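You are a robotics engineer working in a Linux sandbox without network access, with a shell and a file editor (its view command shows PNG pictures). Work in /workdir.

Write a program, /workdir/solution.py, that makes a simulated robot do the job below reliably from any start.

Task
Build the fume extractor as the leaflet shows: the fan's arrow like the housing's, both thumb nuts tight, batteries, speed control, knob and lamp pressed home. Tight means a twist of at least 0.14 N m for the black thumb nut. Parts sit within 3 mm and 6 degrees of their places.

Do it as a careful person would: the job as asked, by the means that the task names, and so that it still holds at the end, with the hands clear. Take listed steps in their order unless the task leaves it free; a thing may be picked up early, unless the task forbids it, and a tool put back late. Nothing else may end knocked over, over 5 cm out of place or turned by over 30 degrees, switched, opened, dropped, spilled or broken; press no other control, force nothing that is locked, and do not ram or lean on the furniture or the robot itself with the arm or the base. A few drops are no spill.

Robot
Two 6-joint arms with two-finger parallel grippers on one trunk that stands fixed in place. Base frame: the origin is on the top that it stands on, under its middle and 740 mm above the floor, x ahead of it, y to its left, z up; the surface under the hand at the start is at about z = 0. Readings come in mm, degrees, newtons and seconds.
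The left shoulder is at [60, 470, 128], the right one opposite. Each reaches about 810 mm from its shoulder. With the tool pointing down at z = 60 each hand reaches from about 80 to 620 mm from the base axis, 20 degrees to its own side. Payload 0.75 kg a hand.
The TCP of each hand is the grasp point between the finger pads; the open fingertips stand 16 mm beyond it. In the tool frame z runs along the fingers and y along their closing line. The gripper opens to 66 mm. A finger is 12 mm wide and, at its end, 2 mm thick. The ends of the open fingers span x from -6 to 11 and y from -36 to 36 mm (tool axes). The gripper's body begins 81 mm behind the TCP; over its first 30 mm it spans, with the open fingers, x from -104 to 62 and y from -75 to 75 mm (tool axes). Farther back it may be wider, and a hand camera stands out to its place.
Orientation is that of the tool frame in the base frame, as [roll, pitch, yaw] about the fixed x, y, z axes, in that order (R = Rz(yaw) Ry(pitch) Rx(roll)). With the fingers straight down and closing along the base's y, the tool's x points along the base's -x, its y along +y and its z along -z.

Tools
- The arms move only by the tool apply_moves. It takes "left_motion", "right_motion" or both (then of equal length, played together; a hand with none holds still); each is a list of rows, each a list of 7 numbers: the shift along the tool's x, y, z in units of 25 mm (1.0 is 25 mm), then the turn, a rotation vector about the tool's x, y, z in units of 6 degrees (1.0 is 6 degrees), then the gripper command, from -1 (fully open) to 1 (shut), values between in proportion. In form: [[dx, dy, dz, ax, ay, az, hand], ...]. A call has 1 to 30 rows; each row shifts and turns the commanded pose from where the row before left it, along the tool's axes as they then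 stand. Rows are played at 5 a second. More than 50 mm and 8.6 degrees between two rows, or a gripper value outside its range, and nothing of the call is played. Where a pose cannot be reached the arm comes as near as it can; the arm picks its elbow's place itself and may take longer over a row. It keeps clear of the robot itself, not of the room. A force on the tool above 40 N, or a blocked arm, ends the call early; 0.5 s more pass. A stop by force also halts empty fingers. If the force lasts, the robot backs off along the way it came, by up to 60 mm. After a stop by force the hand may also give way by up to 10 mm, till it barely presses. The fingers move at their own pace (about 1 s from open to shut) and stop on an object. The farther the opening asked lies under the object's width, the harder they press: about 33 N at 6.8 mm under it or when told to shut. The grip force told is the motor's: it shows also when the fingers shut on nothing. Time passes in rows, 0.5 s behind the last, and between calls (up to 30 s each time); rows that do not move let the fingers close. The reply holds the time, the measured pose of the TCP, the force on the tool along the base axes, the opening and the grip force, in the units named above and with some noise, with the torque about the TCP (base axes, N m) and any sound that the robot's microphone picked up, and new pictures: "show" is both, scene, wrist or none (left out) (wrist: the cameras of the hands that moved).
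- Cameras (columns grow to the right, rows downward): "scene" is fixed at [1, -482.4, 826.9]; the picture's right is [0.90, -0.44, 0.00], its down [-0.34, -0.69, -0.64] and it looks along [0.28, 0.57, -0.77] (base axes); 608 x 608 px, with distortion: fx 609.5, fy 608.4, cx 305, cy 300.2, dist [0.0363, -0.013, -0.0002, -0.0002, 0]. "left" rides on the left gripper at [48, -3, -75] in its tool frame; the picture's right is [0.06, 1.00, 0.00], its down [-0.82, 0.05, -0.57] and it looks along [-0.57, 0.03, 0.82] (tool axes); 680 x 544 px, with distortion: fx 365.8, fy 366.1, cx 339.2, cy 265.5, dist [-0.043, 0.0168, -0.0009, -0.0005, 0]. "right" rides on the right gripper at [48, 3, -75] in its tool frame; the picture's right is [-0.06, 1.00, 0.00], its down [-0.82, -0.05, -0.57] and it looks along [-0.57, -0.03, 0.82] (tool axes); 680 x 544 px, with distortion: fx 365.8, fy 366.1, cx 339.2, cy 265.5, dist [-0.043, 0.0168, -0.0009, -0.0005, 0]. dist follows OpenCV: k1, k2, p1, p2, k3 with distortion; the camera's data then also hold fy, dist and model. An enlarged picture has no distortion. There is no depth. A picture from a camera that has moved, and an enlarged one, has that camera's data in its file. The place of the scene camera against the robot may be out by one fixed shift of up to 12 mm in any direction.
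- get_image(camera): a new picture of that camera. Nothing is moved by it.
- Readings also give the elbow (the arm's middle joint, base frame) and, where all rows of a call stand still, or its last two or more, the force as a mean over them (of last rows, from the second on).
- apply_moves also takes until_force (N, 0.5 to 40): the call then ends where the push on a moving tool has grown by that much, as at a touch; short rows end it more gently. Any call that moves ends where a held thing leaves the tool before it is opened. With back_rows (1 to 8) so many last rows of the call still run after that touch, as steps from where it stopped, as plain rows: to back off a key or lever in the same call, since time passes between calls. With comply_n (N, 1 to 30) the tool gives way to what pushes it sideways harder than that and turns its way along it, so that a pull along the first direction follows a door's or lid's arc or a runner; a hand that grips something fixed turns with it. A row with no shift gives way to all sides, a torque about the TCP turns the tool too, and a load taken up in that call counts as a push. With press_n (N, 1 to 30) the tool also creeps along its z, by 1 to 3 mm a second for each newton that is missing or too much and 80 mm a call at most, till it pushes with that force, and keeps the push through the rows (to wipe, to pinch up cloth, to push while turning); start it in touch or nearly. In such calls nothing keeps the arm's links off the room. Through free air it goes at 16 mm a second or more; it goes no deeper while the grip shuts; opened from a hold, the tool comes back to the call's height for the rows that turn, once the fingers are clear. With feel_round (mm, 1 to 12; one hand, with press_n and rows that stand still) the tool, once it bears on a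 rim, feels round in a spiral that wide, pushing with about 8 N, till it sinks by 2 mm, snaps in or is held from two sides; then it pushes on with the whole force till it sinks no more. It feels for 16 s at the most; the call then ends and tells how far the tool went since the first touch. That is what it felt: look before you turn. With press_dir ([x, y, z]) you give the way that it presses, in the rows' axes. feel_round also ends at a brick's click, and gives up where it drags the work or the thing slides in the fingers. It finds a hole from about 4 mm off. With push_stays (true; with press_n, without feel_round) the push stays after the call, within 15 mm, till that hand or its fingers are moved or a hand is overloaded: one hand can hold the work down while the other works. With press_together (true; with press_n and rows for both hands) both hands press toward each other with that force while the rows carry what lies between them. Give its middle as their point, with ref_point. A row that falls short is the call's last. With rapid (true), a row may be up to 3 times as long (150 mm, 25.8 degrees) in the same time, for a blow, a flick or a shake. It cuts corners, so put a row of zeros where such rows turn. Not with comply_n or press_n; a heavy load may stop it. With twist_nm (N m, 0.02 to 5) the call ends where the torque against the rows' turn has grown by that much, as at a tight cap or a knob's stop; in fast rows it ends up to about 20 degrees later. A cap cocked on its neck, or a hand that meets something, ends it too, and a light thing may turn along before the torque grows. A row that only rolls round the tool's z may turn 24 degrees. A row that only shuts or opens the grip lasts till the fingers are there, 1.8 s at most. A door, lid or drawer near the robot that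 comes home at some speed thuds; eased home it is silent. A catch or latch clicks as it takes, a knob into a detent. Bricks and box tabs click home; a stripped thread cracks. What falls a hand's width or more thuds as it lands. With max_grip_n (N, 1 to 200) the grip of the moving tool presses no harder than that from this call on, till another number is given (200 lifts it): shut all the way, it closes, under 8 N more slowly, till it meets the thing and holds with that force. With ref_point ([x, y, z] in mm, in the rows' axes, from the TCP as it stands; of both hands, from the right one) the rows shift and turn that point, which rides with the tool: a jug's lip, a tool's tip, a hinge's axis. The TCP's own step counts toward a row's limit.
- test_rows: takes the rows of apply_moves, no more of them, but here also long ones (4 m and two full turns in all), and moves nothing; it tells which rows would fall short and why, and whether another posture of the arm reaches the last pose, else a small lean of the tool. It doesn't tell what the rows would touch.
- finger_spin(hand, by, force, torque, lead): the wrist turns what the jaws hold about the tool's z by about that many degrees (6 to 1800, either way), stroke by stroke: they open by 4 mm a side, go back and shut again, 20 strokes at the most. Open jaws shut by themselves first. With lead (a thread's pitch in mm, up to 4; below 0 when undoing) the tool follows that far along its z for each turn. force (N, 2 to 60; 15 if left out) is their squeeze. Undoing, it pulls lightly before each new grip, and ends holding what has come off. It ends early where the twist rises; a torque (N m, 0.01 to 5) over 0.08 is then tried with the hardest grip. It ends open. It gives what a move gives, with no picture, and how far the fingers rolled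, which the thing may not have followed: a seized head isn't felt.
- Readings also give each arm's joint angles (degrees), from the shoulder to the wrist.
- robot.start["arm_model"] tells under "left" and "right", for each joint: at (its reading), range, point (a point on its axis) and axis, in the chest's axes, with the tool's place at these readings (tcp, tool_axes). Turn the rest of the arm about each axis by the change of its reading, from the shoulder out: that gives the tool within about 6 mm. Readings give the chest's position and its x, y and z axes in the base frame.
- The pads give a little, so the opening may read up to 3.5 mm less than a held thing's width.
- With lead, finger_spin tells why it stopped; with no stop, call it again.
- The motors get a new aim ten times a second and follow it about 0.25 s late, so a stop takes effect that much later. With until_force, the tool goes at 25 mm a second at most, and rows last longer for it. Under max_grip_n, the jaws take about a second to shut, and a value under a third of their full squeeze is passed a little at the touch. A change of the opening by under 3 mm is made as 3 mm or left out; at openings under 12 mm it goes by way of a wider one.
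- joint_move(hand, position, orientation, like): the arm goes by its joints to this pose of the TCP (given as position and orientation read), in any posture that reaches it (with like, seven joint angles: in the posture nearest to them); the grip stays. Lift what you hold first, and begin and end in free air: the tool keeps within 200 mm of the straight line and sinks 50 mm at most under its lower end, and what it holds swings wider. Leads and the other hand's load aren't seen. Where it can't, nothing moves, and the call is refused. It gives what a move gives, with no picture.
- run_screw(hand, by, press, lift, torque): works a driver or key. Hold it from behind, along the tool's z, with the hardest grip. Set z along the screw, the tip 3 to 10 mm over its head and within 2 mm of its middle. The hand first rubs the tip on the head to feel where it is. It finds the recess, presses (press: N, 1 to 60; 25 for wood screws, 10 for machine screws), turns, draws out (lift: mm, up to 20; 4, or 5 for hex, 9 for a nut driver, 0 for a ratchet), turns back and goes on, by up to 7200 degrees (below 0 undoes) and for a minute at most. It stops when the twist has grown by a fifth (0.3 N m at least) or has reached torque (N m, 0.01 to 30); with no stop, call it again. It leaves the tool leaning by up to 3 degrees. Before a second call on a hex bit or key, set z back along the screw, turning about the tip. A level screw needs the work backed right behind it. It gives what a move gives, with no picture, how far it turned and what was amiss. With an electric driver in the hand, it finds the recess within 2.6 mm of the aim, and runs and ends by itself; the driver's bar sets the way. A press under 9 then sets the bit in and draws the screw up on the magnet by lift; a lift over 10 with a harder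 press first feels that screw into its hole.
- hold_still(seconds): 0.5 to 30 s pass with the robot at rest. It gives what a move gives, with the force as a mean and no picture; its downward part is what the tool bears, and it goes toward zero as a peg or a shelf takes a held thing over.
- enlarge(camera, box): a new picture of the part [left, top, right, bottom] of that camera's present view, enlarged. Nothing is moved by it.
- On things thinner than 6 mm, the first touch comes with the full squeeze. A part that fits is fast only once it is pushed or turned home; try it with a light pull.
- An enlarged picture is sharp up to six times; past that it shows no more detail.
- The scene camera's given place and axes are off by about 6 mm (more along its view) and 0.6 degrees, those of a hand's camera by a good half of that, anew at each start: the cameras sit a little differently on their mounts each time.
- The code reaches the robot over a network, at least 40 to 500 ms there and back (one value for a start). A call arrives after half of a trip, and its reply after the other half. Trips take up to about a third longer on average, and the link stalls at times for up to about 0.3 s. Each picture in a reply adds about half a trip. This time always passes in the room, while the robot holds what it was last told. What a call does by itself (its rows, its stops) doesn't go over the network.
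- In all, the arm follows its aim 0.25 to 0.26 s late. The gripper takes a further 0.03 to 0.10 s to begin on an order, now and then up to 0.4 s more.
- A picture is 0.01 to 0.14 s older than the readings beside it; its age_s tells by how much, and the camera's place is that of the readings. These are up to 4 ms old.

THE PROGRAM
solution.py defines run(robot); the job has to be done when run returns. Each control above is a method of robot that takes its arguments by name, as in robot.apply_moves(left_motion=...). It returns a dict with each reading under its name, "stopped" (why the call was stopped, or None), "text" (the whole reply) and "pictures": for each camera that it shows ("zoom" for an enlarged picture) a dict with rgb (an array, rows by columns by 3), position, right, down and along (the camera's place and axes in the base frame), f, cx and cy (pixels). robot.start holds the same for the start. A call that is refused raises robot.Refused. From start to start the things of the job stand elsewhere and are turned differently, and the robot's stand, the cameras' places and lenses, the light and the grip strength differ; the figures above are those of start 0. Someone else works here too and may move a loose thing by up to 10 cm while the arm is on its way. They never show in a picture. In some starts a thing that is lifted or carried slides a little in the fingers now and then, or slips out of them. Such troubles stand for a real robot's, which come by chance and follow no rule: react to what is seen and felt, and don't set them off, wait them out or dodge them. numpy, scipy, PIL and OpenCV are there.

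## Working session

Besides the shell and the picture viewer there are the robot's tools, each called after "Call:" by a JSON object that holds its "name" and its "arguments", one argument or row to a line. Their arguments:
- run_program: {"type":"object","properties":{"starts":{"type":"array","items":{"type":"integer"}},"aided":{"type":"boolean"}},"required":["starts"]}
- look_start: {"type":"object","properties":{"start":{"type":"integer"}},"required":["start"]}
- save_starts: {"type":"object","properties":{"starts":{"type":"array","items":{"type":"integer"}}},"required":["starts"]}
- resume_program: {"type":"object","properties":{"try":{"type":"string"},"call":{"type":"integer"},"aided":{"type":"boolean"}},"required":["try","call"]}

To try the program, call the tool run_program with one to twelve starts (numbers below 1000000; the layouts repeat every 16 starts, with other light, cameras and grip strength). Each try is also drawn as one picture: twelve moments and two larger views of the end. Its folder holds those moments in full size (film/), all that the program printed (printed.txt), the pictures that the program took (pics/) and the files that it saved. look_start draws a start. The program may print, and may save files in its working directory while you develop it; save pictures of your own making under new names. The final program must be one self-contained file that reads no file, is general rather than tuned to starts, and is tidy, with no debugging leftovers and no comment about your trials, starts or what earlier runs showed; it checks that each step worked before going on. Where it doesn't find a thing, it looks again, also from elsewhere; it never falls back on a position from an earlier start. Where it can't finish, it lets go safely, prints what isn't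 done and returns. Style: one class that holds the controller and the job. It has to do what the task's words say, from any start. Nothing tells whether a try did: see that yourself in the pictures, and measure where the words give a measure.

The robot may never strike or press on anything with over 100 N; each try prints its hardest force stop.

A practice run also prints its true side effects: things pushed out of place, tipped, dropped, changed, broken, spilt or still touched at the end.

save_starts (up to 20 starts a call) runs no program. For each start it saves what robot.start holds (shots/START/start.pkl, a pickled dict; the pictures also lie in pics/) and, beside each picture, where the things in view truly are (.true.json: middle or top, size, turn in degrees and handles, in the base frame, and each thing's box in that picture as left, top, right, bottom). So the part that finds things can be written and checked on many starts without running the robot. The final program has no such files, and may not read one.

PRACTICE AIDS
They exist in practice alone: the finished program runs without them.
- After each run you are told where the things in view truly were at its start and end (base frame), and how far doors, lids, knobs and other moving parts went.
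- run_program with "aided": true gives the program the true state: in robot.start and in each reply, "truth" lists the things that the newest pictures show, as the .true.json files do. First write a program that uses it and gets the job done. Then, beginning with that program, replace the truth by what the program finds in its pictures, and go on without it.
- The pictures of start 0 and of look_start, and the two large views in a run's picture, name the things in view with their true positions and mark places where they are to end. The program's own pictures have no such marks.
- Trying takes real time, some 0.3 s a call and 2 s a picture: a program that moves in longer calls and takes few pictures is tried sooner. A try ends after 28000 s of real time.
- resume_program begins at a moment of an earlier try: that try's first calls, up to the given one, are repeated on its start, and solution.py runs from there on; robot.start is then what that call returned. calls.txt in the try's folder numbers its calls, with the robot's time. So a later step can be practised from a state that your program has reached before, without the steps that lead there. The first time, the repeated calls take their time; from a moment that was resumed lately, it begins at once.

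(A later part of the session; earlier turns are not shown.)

```bash
cd /workdir && cat src/10_maths.py src/20_solids.py src/30_models.py
```

```text
"""Builds the fume extractor: finds the parts with the cameras, plans the grasps and fits part after part."""
import contextlib
import functools
import itertools
from types import SimpleNamespace as Record

import cv2
import numpy as np
from scipy import ndimage, optimize
from scipy.spatial import cKDTree
from scipy.spatial.transform import Rotation

# ---------------------------------------------------------------- poses (4 x 4 matrices, mm and degrees)

RAD = np.pi / 180
X, Y, Z = np.eye(3)


def unit(v):
    return v / np.maximum(np.linalg.norm(v, axis=-1, keepdims=True), 1e-12)


def turn(vector):
    return cv2.Rodrigues(np.asarray(vector, float) * RAD)[0]


def turn_vector(rotation):
    return Rotation.from_matrix(rotation[:3, :3]).as_rotvec() / RAD


def pose(place=(0, 0, 0), rotation=None):
    result = np.eye(4)
    result[:3, 3] = place
    if rotation is not None:
        result[:3, :3] = rotation
    return result


def turned(vector):
    return pose(rotation=turn(vector))


def inverse(a):
    return pose(-a[:3, :3].T @ a[:3, 3], a[:3, :3].T)


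def carry(a, points):
    return np.asarray(points, float) @ a[:3, :3].T + a[:3, 3]


def shifted(a, by):
    return pose(by) @ a


def nudged(a, step, pivot=None):
    """Pose a, turned by step[3:] about the pivot (its own origin if none) and shifted by step[:3]."""
    pivot = a[:3, 3] if pivot is None else pivot
    rotation = turn(step[3:])
    return pose(pivot - rotation @ pivot + step[:3], rotation) @ a


def difference(a, b, pivot=None):
    """The step that nudges b onto a."""
    pivot = b[:3, 3] if pivot is None else pivot
    change = a @ inverse(b)
    return np.r_[carry(change, pivot) - pivot, turn_vector(change)]


def angle_between(a, b):
    return np.arccos(np.clip(unit(a) @ unit(b), -1, 1)) / RAD


def swing(a, b):
    """The smallest rotation that takes direction a to direction b."""
    axis = np.cross(a, b)
    if np.linalg.norm(axis) < 1e-9:
        axis = np.cross(a, [0.36, 0.48, 0.8])
    return turn(unit(axis) * angle_between(a, b))


# ---------------------------------------------------------------- solids

TONES = {
    "board": (150, 185, 150), "table": (195, 190, 185), "housing": (72, 76, 84), "black": (28, 27, 26),
    "yellow": (225, 175, 20), "orange": (225, 110, 25), "red": (205, 45, 35), "blue": (45, 105, 185),
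    "white": (200, 195, 180), "green": (55, 185, 65), "steel": (185, 180, 172),
}
TONE = {name: index for index, name in enumerate(TONES)}
TONE_RGB = np.array(list(TONES.values()), float)


def rectangle(x0, x1, y0, y1, z):
    return np.array([[x0, y0, z], [x1, y0, z], [x1, y1, z], [x0, y1, z]], float)


def circle(radius, z, x=0.0, y=0.0, count=36):
    angles = np.arange(count) * 2 * np.pi / count
    return np.c_[x + radius * np.cos(angles), y + radius * np.sin(angles), np.full(count, float(z))]


def loft(rings, tone, traced=True):
    """A convex solid through a stack of rings. Rings of many corners make it round."""
    rings = np.array(rings, float)
    middle = rings.reshape(-1, 3).mean(0)
    onward = np.roll(rings, -1, axis=1)

    def outward(normals, points):
        return unit(normals) * np.where(((points - middle) * normals).sum(-1, keepdims=True) < 0, -1, 1)

    centres = (rings[:-1] + rings[1:] + onward[:-1] + onward[1:]) / 4
    sides = outward(np.cross(onward[1:] - rings[:-1], rings[1:] - onward[:-1]), centres)
    ends = rings[[0, -1]].mean(1)
    caps = outward(np.cross(rings[[0, -1]] - ends[:, None], onward[[0, -1]] - ends[:, None]).sum(1), ends)
    count = rings.shape[1]
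    smooth = count > 12
    faces = np.concatenate([np.broadcast_to(caps[0], (1, count, 3)), sides, np.broadcast_to(caps[1], (1, count, 3))])
    around = np.stack([rings, onward, faces[:-1], faces[1:]], 2).reshape(-1, 4, 3)
    along = np.stack([rings[:-1], rings[1:], np.roll(sides, 1, axis=1), sides], 2).reshape(-1, 4, 3)
    skip = 3 if smooth else 1
    normals = np.vstack([sides[:, ::skip].reshape(-1, 3), caps])
    offsets = (normals * np.vstack([centres[:, ::skip].reshape(-1, 3), ends])).sum(1)
    edges = np.concatenate([around, along]) if traced else np.zeros((0, 4, 3))
    return Record(planes=np.c_[normals, offsets], edges=edges, tone=TONE[tone], corners=rings.reshape(-1, 3),
                  smooth=(np.arange(len(edges)) >= len(around)) & smooth, mark=False)


def box(x0, x1, y0, y1, z0, z1, tone, traced=True):
    return loft([rectangle(x0, x1, y0, y1, z0), rectangle(x0, x1, y0, y1, z1)], tone, traced)


def block(levels, tone, x=0.0, y=0.0):
    """A solid through rectangles given as (half length, half width, height)."""
    return loft([rectangle(x - a, x + a, y - b, y + b, z) for a, b, z in levels], tone)


def lathe(levels, tone, x=0.0, y=0.0, traced=True):
    """A round solid through circles given as (radius, height)."""
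    return loft([circle(r, z, x, y) for r, z in levels], tone, traced)


def mark(outline, normal, tone):
    """A flat patch of another colour on a face: a print, a hole or an inlay."""
    outline = np.array(outline, float)
    piece = loft([outline, outline + 0.06 * np.asarray(normal)], tone)
    piece.edges = piece.edges[len(outline):2 * len(outline)]
    piece.smooth, piece.mark = piece.smooth[:len(outline)], True
    return piece


def moved(piece, a):
    normals = piece.planes[:, :3] @ a[:3, :3].T
    edges = piece.edges @ a[:3, :3].T
    edges[:, :2] += a[:3, 3]
    return Record(planes=np.c_[normals, piece.planes[:, 3] + normals @ a[:3, 3]], edges=edges, tone=piece.tone,
                  corners=carry(a, piece.corners), smooth=piece.smooth, mark=piece.mark)


def shape(pieces, spacing=2.0):
    """Joins pieces into one rigid shape, with points spaced along its edges."""
    edges = np.concatenate([p.edges for p in pieces])
    owner = np.concatenate([np.full(len(p.edges), i) for i, p in enumerate(pieces)])
    lengths = np.linalg.norm(edges[:, 1] - edges[:, 0], axis=1)
    smooth = np.concatenate([p.smooth for p in pieces])
    counts = np.maximum(1, np.round(lengths / np.maximum(spacing, lengths / 60))).astype(int)
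    which = np.repeat(np.arange(len(edges)), counts)
    share = np.concatenate([(np.arange(n) + 0.5) / n for n in counts] + [np.zeros(0)])
    start, end = edges[which, 0], edges[which, 1]
    corners = np.vstack([p.corners for p in pieces])
    marks = np.array([p.mark for p in pieces])
    return Record(
        pieces=pieces, edges=edges, which=which, share=share,
        points=start + (end - start) * share[:, None], tangents=unit(end - start), faces=edges[which, 2:],
        owner=owner[which], smooth=smooth[which], marks=marks, tones=np.array([p.tone for p in pieces]),
        weights=np.minimum(1, lengths / counts / spacing)[which],
        planes=np.vstack([p.planes for p in pieces]), starts=np.cumsum([0] + [len(p.planes) for p in pieces[:-1]]),
        corners=corners, low=corners.min(0), high=corners.max(0))


def ray_hits(form, origin, rays):
    """For each ray and piece, the multiple of the ray at which it enters the piece (infinite for a miss)."""
    normals = form.planes[:, :3].astype(np.float32)
    room = (form.planes[:, 3] - form.planes[:, :3] @ origin).astype(np.float32)
    rate = normals @ rays.T.astype(np.float32)
    rate[rate == 0] = 1e-9
    reach = room[:, None] / rate
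    enter = np.maximum.reduceat(np.where(rate < 0, reach, -np.inf), form.starts)
    leave = np.minimum.reduceat(np.where(rate > 0, reach, np.inf), form.starts)
    return np.where((enter < leave) & (enter > 0), enter, np.inf).T


def cast(bodies, origin, rays):
    """Follows rays through (shape, pose) bodies: the multiple of each ray at its hit, the tone and the body."""
    nearest = np.full(len(rays), np.inf)
    tones, found = np.full(len(rays), -1), np.full(len(rays), -1)
    square = (rays * rays).sum(1)
    for index, (form, where) in enumerate(bodies):
        middle = carry(where, (form.low + form.high) / 2) - origin
        radius = np.linalg.norm(form.high - form.low) / 2
        close = np.flatnonzero(middle @ middle - (rays @ middle) ** 2 / square < radius ** 2)
        if len(close):
            hits = ray_hits(form, carry(inverse(where), origin), rays[close] @ where[:3, :3])
            piece = hits.argmin(1)
            reach = hits[np.arange(len(close)), piece]
            better = reach < nearest[close]
            close = close[better]
            nearest[close], tones[close], found[close] = reach[better], form.tones[piece[better]], index
    return nearest, tones, found


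# ---------------------------------------------------------------- the things of the job
# The site frame has its origin on the table under the middle of the duct, and its y along the duct.
# A part's frame has its origin in the middle of its foot, and the site's axes once the part is fitted.

BOARD = Record(x0=-135.0, x1=144.0, y0=-380.0, y1=400.0, top=8.0)
FLOOR, WALL_TOP, LID_TOP, SHELF_TOP, STUD_TOP, STUD_X, SHELF_X = 14.0, 94.0, 114.0, 18.0, 126.0, 44.5, -78.0
SLOTS = [(55, 4), (38, 8), (19, 16), (-1, 12), (-28, 25), (-55, 4)]
HOLDERS = [(-55, 152, 25), (-55, 210, 12), (-55, 262, 16), (-55, 310, 8), (-55, 355, 4), (60, 355, 4)]
HOLDER_FLOOR, LEAFLET_X = 12.0, 205.0
PAD, TIP = np.array([4.0, 0.0, 11.0]), np.array([4.5, 0.0, 15.5])


def arrow(length, where):
    """A yellow arrow that points along -y, printed on the xy plane of the given pose."""
    shaft = rectangle(-0.115, 0.115, -0.07, 0.5, 0)
    head = np.array([[-0.29, -0.07, 0], [0.29, -0.07, 0], [0, -0.5, 0]])
    return [mark(carry(where, outline * length), where[:3, 2], "yellow") for outline in (shaft, head)]


def pocket(y, half_x, half_y, top):
    walls = []
    for side, (near, half) in enumerate([(half_x, half_y), (half_y, half_x)] * 2):
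        rings = [rectangle(near + lead, near + 3.3, -half - 3.3, half + 3.3, z)
                 for lead, z in ((0, SHELF_TOP), (0, top - 1.5), (3, top))]
        walls.append(moved(loft(rings, "housing"), pose((SHELF_X, y, 0), turn(Z * 90 * side))))
    return walls


def bench_pieces():
    """The work board with its holders and with the stops that the housing sits between."""
    top = BOARD.top
    return [box(BOARD.x0, BOARD.x1, BOARD.y0, BOARD.y1, 0, top, "board"),
            mark(rectangle(-128.6, -115.5, -348.7, -276.3, top), Z, "yellow"),
            box(-114, -105.3, -35, 35, top, 15, "black"), box(51.5, 60.1, -35, 35, top, 15, "black"),
            lathe([(9, top), (9, 20)], "black", -23, -280),
            *[box(-10, 40, side * 62.1, side * 71, top, 15, "black") for side in (-1, 1)],
            *[box(x - 44.4, x + 44.4, y - t / 2 - 4.3, y + t / 2 + 4.3, top, 25.4, "black") for x, y, t in HOLDERS],
            *[box(25.5, 74.5, y - 15.5, y + 15.5, top, 19.4, "black") for y in (-155, -220)]]


def housing_pieces():
    pieces = [box(-40.6, 40.6, -62, 62, BOARD.top, FLOOR, "housing"),
              box(-105, -51, -88, 88, BOARD.top, SHELF_TOP, "housing"),
              lathe([(8, SHELF_TOP), (8, 30)], "steel", SHELF_X, -70), mark(circle(2.9, 30, SHELF_X, -70), Z, "black"),
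              *pocket(72, 19.3, 10.3, 39.7), *pocket(30, 19.3, 10.3, 39.7), *pocket(-22, 13.3, 15.3, 27.7),
              *arrow(47.5, pose((-51, -0.5, 69.5), turn(-90 * Y)))]
    ends = [62] + [y + side * (t / 2 + 0.3) for y, t in SLOTS for side in (1, -1)] + [-62]
    for side in (-1, 1):
        pieces += [box(side * 40.6, side * 51, -62, 62, BOARD.top, WALL_TOP, "housing"),
                   lathe([(2.5, WALL_TOP), (2.5, STUD_TOP - 1), (1.5, STUD_TOP)], "steel", side * STUD_X)]
        pieces += [loft([rectangle(side * 35.5, side * 40.6, low + lead, high - lead, z)
                         for lead, z in ((0, FLOOR), (0, WALL_TOP - 2), (1.5, WALL_TOP))], "housing")
                   for high, low in zip(ends[::2], ends[1::2])]
        x = SHELF_X + 8 * side
        pieces += [mark(rectangle(x - 2.1, x + 2.1, y - 3.2, y + 3.2, SHELF_TOP), Z, "yellow") for y in (72, 30)]
    return pieces


def site_shape(housing):
    return shape(BENCH.pieces + [moved(piece, housing) for piece in HOUSING.pieces])


BENCH, HOUSING = shape(bench_pieces()), shape(housing_pieces())
TABLE = shape([box(-900, 900, -900, 900, -20, 0, "table", False)])


def finger_section(z, opening):
    """A finger's extent along the tool's x and y at a height z of the tool frame."""
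    levels = [-60, -50, -36, 15.5]
    return (np.interp(z, levels, [-29, -29, -22, -1]), np.interp(z, levels, [29, 29, 19, 10]),
            opening / 2 + np.interp(z, [-60, 15.5], [6, -0.5]), opening / 2 + np.interp(z, levels, [28, 26, 23, 1.5]))


def finger_shape(opening):
    """What the fingers hide from the hand's camera."""
    def ring(z, side):
        x0, x1, y0, y1 = finger_section(z, opening)
        return rectangle(x0 - 1, x1 + 1, side * (y0 - 1.2), side * (y1 + 1), z + 0.7)
    return shape([loft([ring(a, side), ring(b, side)], "black", False)
                  for side in (-1, 1) for a, b in ((-75, -50), (-50, -36), (-36, 15.5))])


@functools.lru_cache(64)
def gripper_points(opening):
    """Points on the gripper in the tool frame, each with the class of the margin that it needs."""
    def grid(x0, x1, y0, y1, z, spacing):
        xs, ys = (np.linspace(a, b, 2 + int(abs(b - a) / spacing)) for a, b in ((x0, x1), (y0, y1)))
        return [(x, y, z) for x in xs for y in ys if x in (x0, x1) or y in (y0, y1) or spacing > 10]
    tips, fingers, body = [], [], []
    for group, heights, spacing in ((tips, (15.5, 11, 6, 0), 4), (fingers, (-8, -16, -25, -36, -48, -60), 9)):
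        for z, side in itertools.product(heights, (-1, 1)):
            x0, x1, y0, y1 = finger_section(z, opening)
            group += grid(x0, x1, side * y0, side * y1, z, spacing)
    for x0, x1, half, heights in ((-20, 20, 76, (-80, -103)), (-20, 20, 30, (-60,)),
                                  (30, 62, 10, (-72, -95)), (-107, -30, 23, (-92, -135)),
                                  (-37, 25, 37, (-135, -170, -205, -235))):
        for z in heights:
            body += grid(x0, x1, -half, half, z, 22)
    return np.array(tips + fingers + body), np.repeat([0, 1, 2], [len(tips), len(fingers), len(body)])


def spins(step, axis=Z):
    return [turned(axis * angle) for angle in range(0, 360, step)]


def pinch(point, axis, width, cost=0.0, pad=PAD):
    """All grasps of a point with the fingers closing along an axis: the tool's pose in the part's frame, width and cost."""
    tools = [pose(point, swing(Y, side * axis) @ turn(Y * angle)) @ pose(-pad)
             for side in (1, -1) for angle in np.arange(0, 360, 7.5)]
    return [(tool, width, cost) for tool in tools]


def make_kind(name, pieces, tone, grasps, twins, entry, stands, lies=(), leans=(), lookalikes=None):
    """A sort of part. Twins are turns that leave it as it was, and lookalikes those that do so but for its
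    marks. It may be set down as in stands, and be found so or as in lies and leans. Entry is the height over
    its seat at which it first meets its guides."""
    form = shape(pieces, 1.5)
    middle = (form.low + form.high) / 2
    tools, widths, costs = (np.array(column) for column in zip(*grasps))
    free = np.zeros(len(tools), bool)
    for width in set(widths):
        points = np.einsum("gij,pj->gpi", tools[widths == width, :3, :3], gripper_points(width + 2)[0])
        points = (points + tools[widths == width, None, :3, 3]).astype(np.float32)
        free[widths == width] = np.all([((points @ p.planes[:, :3].T - p.planes[:, 3]).max(-1) > 0).all(-1)
                                        for p in pieces if not p.mark], 0)
    free &= np.einsum("gci,gi->gc", form.corners - tools[:, None, :3, 3], tools[:, :3, 2]).min(1) > -28
    rests, lookalikes = [turned(rest) for rest in (*stands, *lies, *leans)], np.array(lookalikes or twins)
    layouts = np.array([spin @ rest for rest in rests for spin in spins(15)])
    likeness = np.einsum("aij,tjk,bik->abt", layouts[:, :3, :3], lookalikes[:, :3, :3], layouts[:, :3, :3]).max(-1)
    return Record(name=name, form=form, middle=middle, tone=tone, tools=tools[free], widths=widths[free],
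                  costs=costs[free],
                  twins=np.array(twins), lookalikes=lookalikes, round=len(twins) > 4, entry=entry,
                  rests=rests, stands=len(stands), flat_rests=len(stands) + len(lies),
                  lies=layouts[~np.tril(likeness > 2.99, -1).any(1)], radius=np.linalg.norm(form.high - middle),
                  size=np.clip(np.median(form.high - form.low), 18, 50))


def plate(name, thickness, tone, medium=None):
    half, tab = thickness / 2, min(thickness, 8)
    pieces = [box(-40, 40, -half, half, 0, 80, tone), box(-11, 11, -tab / 2, tab / 2, 80, 94, tone)]
    if medium:
        face = rectangle(-34, 34, 6, 74, 0)[:, [0, 2, 1]]
        pieces += [mark(face + side * half * Y, side * Y, medium) for side in (-1, 1)]
    grasps = pinch((0, 0, 87.5), Y, tab, 15) + pinch((0, 0, 87), X, 22) + [
        grasp for side in (-1, 1) for corner in (1.0, 8.0)
        for grasp in pinch((0, side * (tab / 2 - 0.8), 86), X, 22, 25 - thickness, np.array([corner, 0, 14]))]
    return make_kind(name, pieces, tone, grasps, spins(180), WALL_TOP - FLOOR, stands=[90 * X], lies=[0 * X])


def fan_kind():
    pieces = [box(-40, 40, -12.5, 12.5, 0, 80, "black"), *arrow(20, pose((0, 0, 80)))]
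    for side, radius, tone in ((1, 37.3, "black"), (-1, 37.3, "black"), (1, 15, "black"), (-1, 12, "yellow")):
        centre = [0, side * (12.5 + 0.05 * (radius < 20)), 40]
        pieces.append(mark(circle(radius, 0)[:, [0, 2, 1]] + centre, side * Y, tone))
    quarters = [pose(40 * Z) @ spin @ pose(-40 * Z) for spin in spins(90, Y)]
    grasps = [grasp for quarter in quarters for place in ((0, 0, 70), (25, 0, 65))
              for grasp in pinch(carry(quarter, place), Y, 25, place[0] / 3)]
    return make_kind("fan", pieces, "black", grasps, spins(360), WALL_TOP - FLOOR,
                     stands=[0 * Y, 90 * Y, -90 * Y], lies=[180 * Y, 90 * X, -90 * X],
                     lookalikes=[quarter @ flip for quarter in quarters for flip in spins(180)])


FAN = fan_kind()
FLEECE = plate("fleece filter", 8, "white")
PLEATED = plate("pleated filter", 16, "blue", "black")
CARBON = plate("carbon filter", 12, "red", "black")
GRILLE = plate("grille", 4, "steel")
LID = make_kind(
    "lid", [box(-51, 51, -62, 62, 0, 20, "orange"), block([(6.8, 38.8, 34), (6.8, 38.8, 42), (5, 37, 44)], "black"),
            *[box(-6.6, 6.6, side * 27.6, side * 36.5, 20, 34, "black") for side in (-1, 1)],
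            *[mark(circle(2.9, 20, side * STUD_X), Z, "black") for side in (-1, 1)]],
    "orange", pinch((0, 0, 38.5), X, 14), spins(180), STUD_TOP - WALL_TOP, stands=[0 * X])
NUT = make_kind(
    "thumb nut", [lathe([(6, 0), (6, 3.2)], "black"), lathe([(10.7, 3.2), (10.7, 12)], "black"),
                  mark(circle(2.8, 12), Z, "black"), mark(circle(2.8, 0), -Z, "black")],
    "black", pinch((0, 0, 7.6), Y, 21.4, pad=np.array([4.0, 0, 12.5])) + pinch((0, 0, 6), Z, 12, 5),
    spins(15), STUD_TOP - LID_TOP, stands=[0 * X, 90 * Y], lies=[180 * Y], leans=[22 * Y, 45 * Y, 150 * Y])
BATTERY = make_kind(
    "battery", [block([(18, 9, 0), (19, 10, 1), (19, 10, 62.3)], "yellow"), box(-19, 19, -10, 10, 62.3, 70, "black")],
    "yellow", pinch((0, 0, 59), Y, 20) + [
        grasp for z, cost in ((48, 0), (22, 0), (35, 3), (61, 5), (9, 5)) for y in (0, 7, -7)
        for grasp in pinch((0, y, z), X, 38, cost + abs(y))],
    spins(180), 39.7 - SHELF_TOP, stands=[0 * X, 90 * X], lies=[90 * Y, 180 * X])
CONTROL = make_kind(
    "speed control", [block([(12, 14, 0), (13, 15, 1), (13, 15, 26)], "white"), lathe([(4.8, 26), (4.8, 29.7)], "steel"),
                      lathe([(3, 29.7), (3, 40.3), (2.3, 41)], "steel")],
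    "white", [grasp for axis, across, width in ((Y, X, 30), (X, Y, 26)) for aside in (0, 7, -7)
              for grasp in pinch(19 * Z + aside * across, axis, width, abs(aside))] + [
        grasp for angle in (0, 45, 90, 135) for grasp in pinch(36.5 * Z, turn(angle * Z) @ X, 6, 4)],
    spins(180), 27.7 - SHELF_TOP, stands=[0 * X, 90 * Y], lies=[90 * X])
LAMP = make_kind(
    "lamp", [lathe([(1.9, 0), (2.5, 0.6), (2.5, 12)], "steel"), lathe([(6.2, 12), (7.1, 13), (7.1, 38)], "black"),
             lathe([(8.3, 38), (9, 38.7), (9, 51.5), (6.4, 54)], "green")],
    "green", pinch((0, 0, 27), Y, 14.2) + pinch((0, 0, 45), Y, 18), spins(15), 30 - SHELF_TOP,
    stands=[86 * Y], lies=[180 * Y])
KNOB = make_kind(
    "knob", [lathe([(9.7, 0), (9.7, 15), (9, 16)], "red"), mark(circle(8.9, 16), Z, "white")],
    "red", pinch((0, 0, 9), Y, 19.5), spins(15), 11.0, stands=[0 * X, 90 * Y], lies=[180 * Y])

PUSH_FITS = [BATTERY, CONTROL, LAMP, KNOB]
STEPS = [(FAN, (0, -28, FLOOR)), (FLEECE, (0, 38, FLOOR)), (PLEATED, (0, 19, FLOOR)), (CARBON, (0, -1, FLOOR)),
         (GRILLE, (0, 55, FLOOR)), (GRILLE, (0, -55, FLOOR)), (LID, (0, 0, WALL_TOP)),
         (NUT, (STUD_X, 0, LID_TOP)), (NUT, (-STUD_X, 0, LID_TOP)),
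         (BATTERY, (SHELF_X, 30, SHELF_TOP)), (BATTERY, (SHELF_X, 72, SHELF_TOP)),
         (CONTROL, (SHELF_X, -22, SHELF_TOP)), (LAMP, (SHELF_X, -70, SHELF_TOP)), (KNOB, (SHELF_X, -22, 48))]
```

```bash
cd /workdir && cat src/40_vision.py
```

```text
# ---------------------------------------------------------------- pictures and edge fitting

def make_view(picture):
    """A picture with its lens; at is the camera's pose as the robot gives it."""
    axes = np.c_[picture["right"], picture["down"], picture["along"]]
    u, _, v = np.linalg.svd(axes)
    rgb = np.asarray(picture["rgb"])
    return Record(rgb=rgb, smooth=cv2.GaussianBlur(rgb.astype(np.float32), (0, 0), 0.7),
                  at=pose(picture["position"], u @ v), size=np.array(rgb.shape[1::-1]),
                  focal=np.array([picture["f"], picture.get("fy", picture["f"])], float),
                  centre=np.array([picture["cx"], picture["cy"]], float),
                  lens=np.array(picture.get("dist", np.zeros(5)), float), blockers=[],
                  slopes=None, masks=None, ground=None)


def distort(view, flat):
    k1, k2, p1, p2, k3 = view.lens
    x, y = flat[..., 0], flat[..., 1]
    r2 = np.minimum(x * x + y * y, 2.0)
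    scale = 1 + r2 * (k1 + r2 * (k2 + r2 * k3))
    return np.stack([x * scale + 2 * p1 * x * y + p2 * (r2 + 2 * x * x),
                     y * scale + p1 * (r2 + 2 * y * y) + 2 * p2 * x * y], -1)


def project(view, points):
    local = (np.asarray(points, float) - view.at[:3, 3]) @ view.at[:3, :3]
    return distort(view, local[..., :2] / np.maximum(local[..., 2:], 1e-3)) * view.focal + view.centre


def rays_through(view, pixels):
    wanted = (np.asarray(pixels, float) - view.centre) / view.focal
    flat = wanted.copy()
    for _ in range(5):
        flat += wanted - distort(view, flat)
    return np.concatenate([flat, np.ones(flat.shape[:-1] + (1,))], -1) @ view.at[:3, :3].T


def in_picture(view, pixels, margin=0.0):
    return ((pixels >= margin) & (pixels <= view.size - 1 - margin)).all(-1)


def colours_at(view, pixels):
    grid = pixels.astype(np.float32).reshape(len(pixels), -1, 2)
    found = cv2.remap(view.smooth, grid, None, cv2.INTER_LINEAR, borderMode=cv2.BORDER_REPLICATE)
    return found.reshape(pixels.shape[:-1] + (3,))


def trace(view, form, where, others=(), limit=900):
    """The edge points of a shape that a view should show, with the change of colour across each."""
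    eye = view.at[:3, 3]
    local_eye = carry(inverse(where), eye)
    facing = np.einsum("nkj,nj->nk", form.faces, unit(local_eye - form.points))
    front = facing > 0
    rim = front[:, 0] != front[:, 1]
    printed = form.marks[form.owner]
    crease = front.all(1) & ~form.smooth & ((form.faces[:, 0] * form.faces[:, 1]).sum(1) < 0.9)
    chosen = np.flatnonzero(np.where(printed, facing[:, 1] > 0.15, rim | crease))
    pixels = project(view, carry(where, form.points[chosen]))
    chosen = chosen[in_picture(view, pixels, 4)]
    chosen = chosen[::1 + len(chosen) // (2 * limit)]
    points, tangents = carry(where, form.points[chosen]), form.tangents[chosen] @ where[:3, :3].T
    pixels = project(view, points)
    along = project(view, points + 0.1 * tangents) - pixels
    depth = (points - eye) @ view.at[:3, 2]
    length = np.linalg.norm(along, axis=1) * 10 * depth / view.focal[0]
    normals = unit(along)[:, ::-1] * [1, -1]
    bodies = [(form, where), *others]
    sides = np.stack([pixels - 0.8 * normals, pixels + 0.8 * normals])
    reach, tones, found = (a.reshape(2, -1) for a in cast(bodies, eye, rays_through(view, sides).reshape(-1, 3)))
    gap = reach - depth
    slack = 1.0 + 4 * depth / view.focal[0]
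    own = (found == 0) & (np.abs(gap) < 3 * slack)
    seen = (gap.min(0) > -3 * slack) & own.any(0) & (length > 0.25) & ((gap > -0.3 * slack) | own).all(0)
    differ = tones[0] != tones[1]
    seen &= differ | (np.abs(gap).max(0) > 4 * slack) | (crease[chosen] & own.all(0))
    if view.blockers:
        wide = np.stack([pixels - 3 * normals, pixels + 3 * normals])
        blocked = cast(view.blockers, eye, rays_through(view, wide).reshape(-1, 3))[0].reshape(2, -1)
        seen &= (blocked > depth).all(0)
    known = differ & (tones >= 0).all(0)
    change = np.where(known[:, None], TONE_RGB[tones[1]] - TONE_RGB[tones[0]], 0)
    strength = np.linalg.norm(change, axis=1)
    weights = form.weights[chosen] * np.minimum(length, 1) * np.where(differ, 1.0, 0.6)
    return Record(index=chosen[seen], local=form.points[chosen][seen], normals=normals[seen], pixels=pixels[seen],
                  change=(unit(change) * (strength > 70)[:, None])[seen], weights=weights[seen],
                  plain=(~differ)[seen], tones=tones.T[seen], own=own.T[seen])


def edge_profiles(view, edges, reach):
    """How strongly the picture shows the expected edge at half-pixel steps across each edge point."""
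    steps = np.arange(-reach - 0.5, reach + 0.75, 0.5)
    line = edges.pixels[:, None] + steps[None, :, None] * edges.normals[:, None]
    aside = edges.normals[:, None, ::-1] * [1, -1]
    colours = (colours_at(view, line) + colours_at(view, line + aside) + colours_at(view, line - aside)) / 3
    slope = (colours[:, 2:] - colours[:, :-2]) * (90 / (colours[:, 1:-1].mean(-1, keepdims=True) + 40)) ** 0.25
    signed = np.einsum("nsc,nc->ns", slope, edges.change)
    size = np.linalg.norm(slope, axis=-1)
    return steps[1:-1], np.where(edges.change.any(1)[:, None], np.where(signed > 0.3 * size, size, 0), size)


def edge_peaks(steps, profiles):
    """The local maxima of the profiles: their places to a fraction of a pixel, and their heights."""
    left, middle, right = profiles[:, :-2], profiles[:, 1:-1], profiles[:, 2:]
    peak = (middle >= left) & (middle > right) & (middle > 2.5)
    places = steps[1:-1] + 0.25 * (left - right) / np.minimum(left - 2 * middle + right, -1e-6) * peak
    return places, np.where(peak, middle, 0)


def edge_jacobian(view, points, normals, pivot):
    """How far a nudge about the pivot moves each point across its edge, in pixels."""
    local = (points - view.at[:3, 3]) @ view.at[:3, :3]
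    across = normals * view.focal / local[:, 2:]
    push = np.c_[across, -(across * local[:, :2]).sum(1) / local[:, 2]] @ view.at[:3, :3].T
    return np.c_[push, np.cross(points - pivot, push) * RAD]


def fit(views, form, where, spread, others=(), prior=None, pivot=None, reaches=(6, 3), limit=900):
    """Refines a shape's pose till its edges lie on those of the views. Spread holds it to the prior pose."""
    prior = where if prior is None else prior
    pivot = carry(where, (form.low + form.high) / 2) if pivot is None else pivot
    spread = np.asarray(spread, float)
    hold = np.diag(spread ** -2) if spread.ndim == 1 else spread
    result = Record(pose=where, score=0.0, count=0.0, information=np.zeros((6, 6)), pivot=pivot, matches=[])
    for reach in reaches:
        traces = []
        for view in views:
            edges = trace(view, form, where, others, limit)
            if len(edges.index):
                traces.append((view, edges, *edge_peaks(*edge_profiles(view, edges, reach + 1))))
        if not traces:
            return result
        for width in np.geomspace(0.6 * reach, max(0.2 * reach, 0.6), 5):
            information, pull, hits, count, matches = np.zeros((6, 6)), np.zeros(6), 0.0, 0.0, []
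            for view, edges, places, heights in traces:
                points = carry(where, edges.local)
                now = ((project(view, points) - edges.pixels) * edges.normals).sum(1)
                off = places - now[:, None]
                value = heights / (heights + 12) * np.exp(-0.5 * (off / (1.5 * width)) ** 2)
                rows, best = np.arange(len(now)), value.argmax(1)
                miss, height = off[rows, best], heights[rows, best]
                sure = height / (height + np.where(edges.plain, 3, 8))
                weight = edges.weights * sure / (1 + (miss / width) ** 2) ** 2
                jacobian = edge_jacobian(view, points, edges.normals, pivot)
                information += jacobian.T @ (jacobian * weight[:, None])
                pull += jacobian.T @ (weight * miss)
                hits += edges.weights @ (np.minimum(1, 1.5 * sure) * np.exp(-0.5 * miss ** 2))
                count += edges.weights.sum()
                matches.append(Record(view=view, edges=edges, miss=miss, weight=weight, now=now))
            step = np.linalg.solve(information + hold, pull - hold @ difference(where, prior, pivot))
            where = nudged(where, step, pivot)
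        result = Record(pose=where, score=hits / count, count=count, information=information, pivot=pivot,
                        matches=matches)
    return result


def slope_maps(view):
    """For eight directions, how clearly an edge across that direction passes near each pixel."""
    if view.slopes is None:
        dx, dy = (cv2.Sobel(view.smooth, cv2.CV_32F, *order, scale=0.125) for order in ((1, 0), (0, 1)))
        xx, xy, yy = (cv2.GaussianBlur((a * b).sum(-1), (0, 0), 0.8) for a, b in ((dx, dx), (dx, dy), (dy, dy)))
        size = np.sqrt(xx + yy)
        clear = np.clip(size / (size + 6) - 0.2, 0, None) / (xx + yy + 1e-3)
        view.slopes = np.stack([
            cv2.GaussianBlur(cv2.dilate(clear * np.maximum((xx - yy) * np.cos(a) + 2 * xy * np.sin(a), 0)
                                        .astype(np.float32), np.ones((3, 3))), (0, 0), 1.0)
            for a in np.arange(8) * np.pi / 4]).astype(np.float16)
    return view.slopes.astype(np.float32)


def directions(normals):
    return np.round(np.arctan2(normals[:, 1], normals[:, 0]) * 8 / np.pi).astype(int) % 8


def slid(maps, layers, pixels, weights, reach):
    """For every shift within reach, the weighted sum that some pixels collect from maps padded by that reach."""
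    total = np.zeros((2 * reach + 1, 2 * reach + 1), np.float32)
    pixels = np.round(pixels).astype(int).clip(0, np.array(maps.shape[:0:-1]) - 2 * reach - 1)
    for layer, (u, v), weight in zip(layers.tolist(), pixels.tolist(), weights.tolist()):
        total += weight * maps[layer, v:v + 2 * reach + 1, u:u + 2 * reach + 1]
    return total


def sweep(view, form, where, others, reach, rolls=(0,), scales=(1,), keep=3):
    """Slides a shape's outline over the picture; returns the poses at which it matches best."""
    edges = trace(view, form, where, others, 300)
    if len(edges.index) < 8:
        return []
    maps = np.pad(slope_maps(view), ((0, 0), (reach, reach), (reach, reach)), constant_values=0.15)
    middle = edges.pixels.mean(0)
    found = []
    for roll, scale in itertools.product(rolls, scales):
        spin = turn([0, 0, roll])[:2, :2]
        total = slid(maps, directions(edges.normals @ spin.T), (edges.pixels - middle) @ spin.T * scale + middle,
                     edges.weights, reach)
        for v, u in np.argwhere(total == ndimage.maximum_filter(total, 9)):
            found.append((total[v, u], roll, scale, np.array([u, v]) - reach))
    found.sort(key=lambda item: -item[0])
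    eye, poses, taken = view.at[:3, 3], [], []
    ray = unit(rays_through(view, middle))
    distance = np.linalg.norm(carry(where, edges.local).mean(0) - eye)
    for _, roll, scale, shift in found:
        if all(np.abs(shift - other).max() > 4 for other in taken):
            taken.append(shift)
            rotation = swing(ray, unit(rays_through(view, middle + shift))) @ turn(ray * roll)
            poses.append(pose(eye - rotation @ eye, rotation) @ shifted(where, ray * distance * (1 / scale - 1)))
            if len(poses) == keep:
                break
    return poses


def seek_site(view, site, others, pivot):
    """Fits the site to a view whose camera may be well off its pose."""
    def best_of(starts):
        return max((fit([view], site, start, [10, 10, 10, 2, 2, 2], others, pivot=pivot, reaches=(8, 5, 3), limit=500)
                    for start in starts), key=lambda result: result.score)

    best = best_of([np.eye(4), *sweep(view, site, np.eye(4), others, 70, (-5, -2.5, 0, 2.5, 5), (0.96, 1, 1.04))])
    for tilt in (2.0, 4.0, 2.0):
        if best.score < 0.68 and best.matches:
            focus = carry(best.pose, np.median(best.matches[0].edges.local, axis=0))
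            best = best_of([best.pose] + [nudged(best.pose, np.r_[0, 0, 0, tilt * spin[:3, 0]], focus)
                                          for spin in spins(60)])
    return best
```

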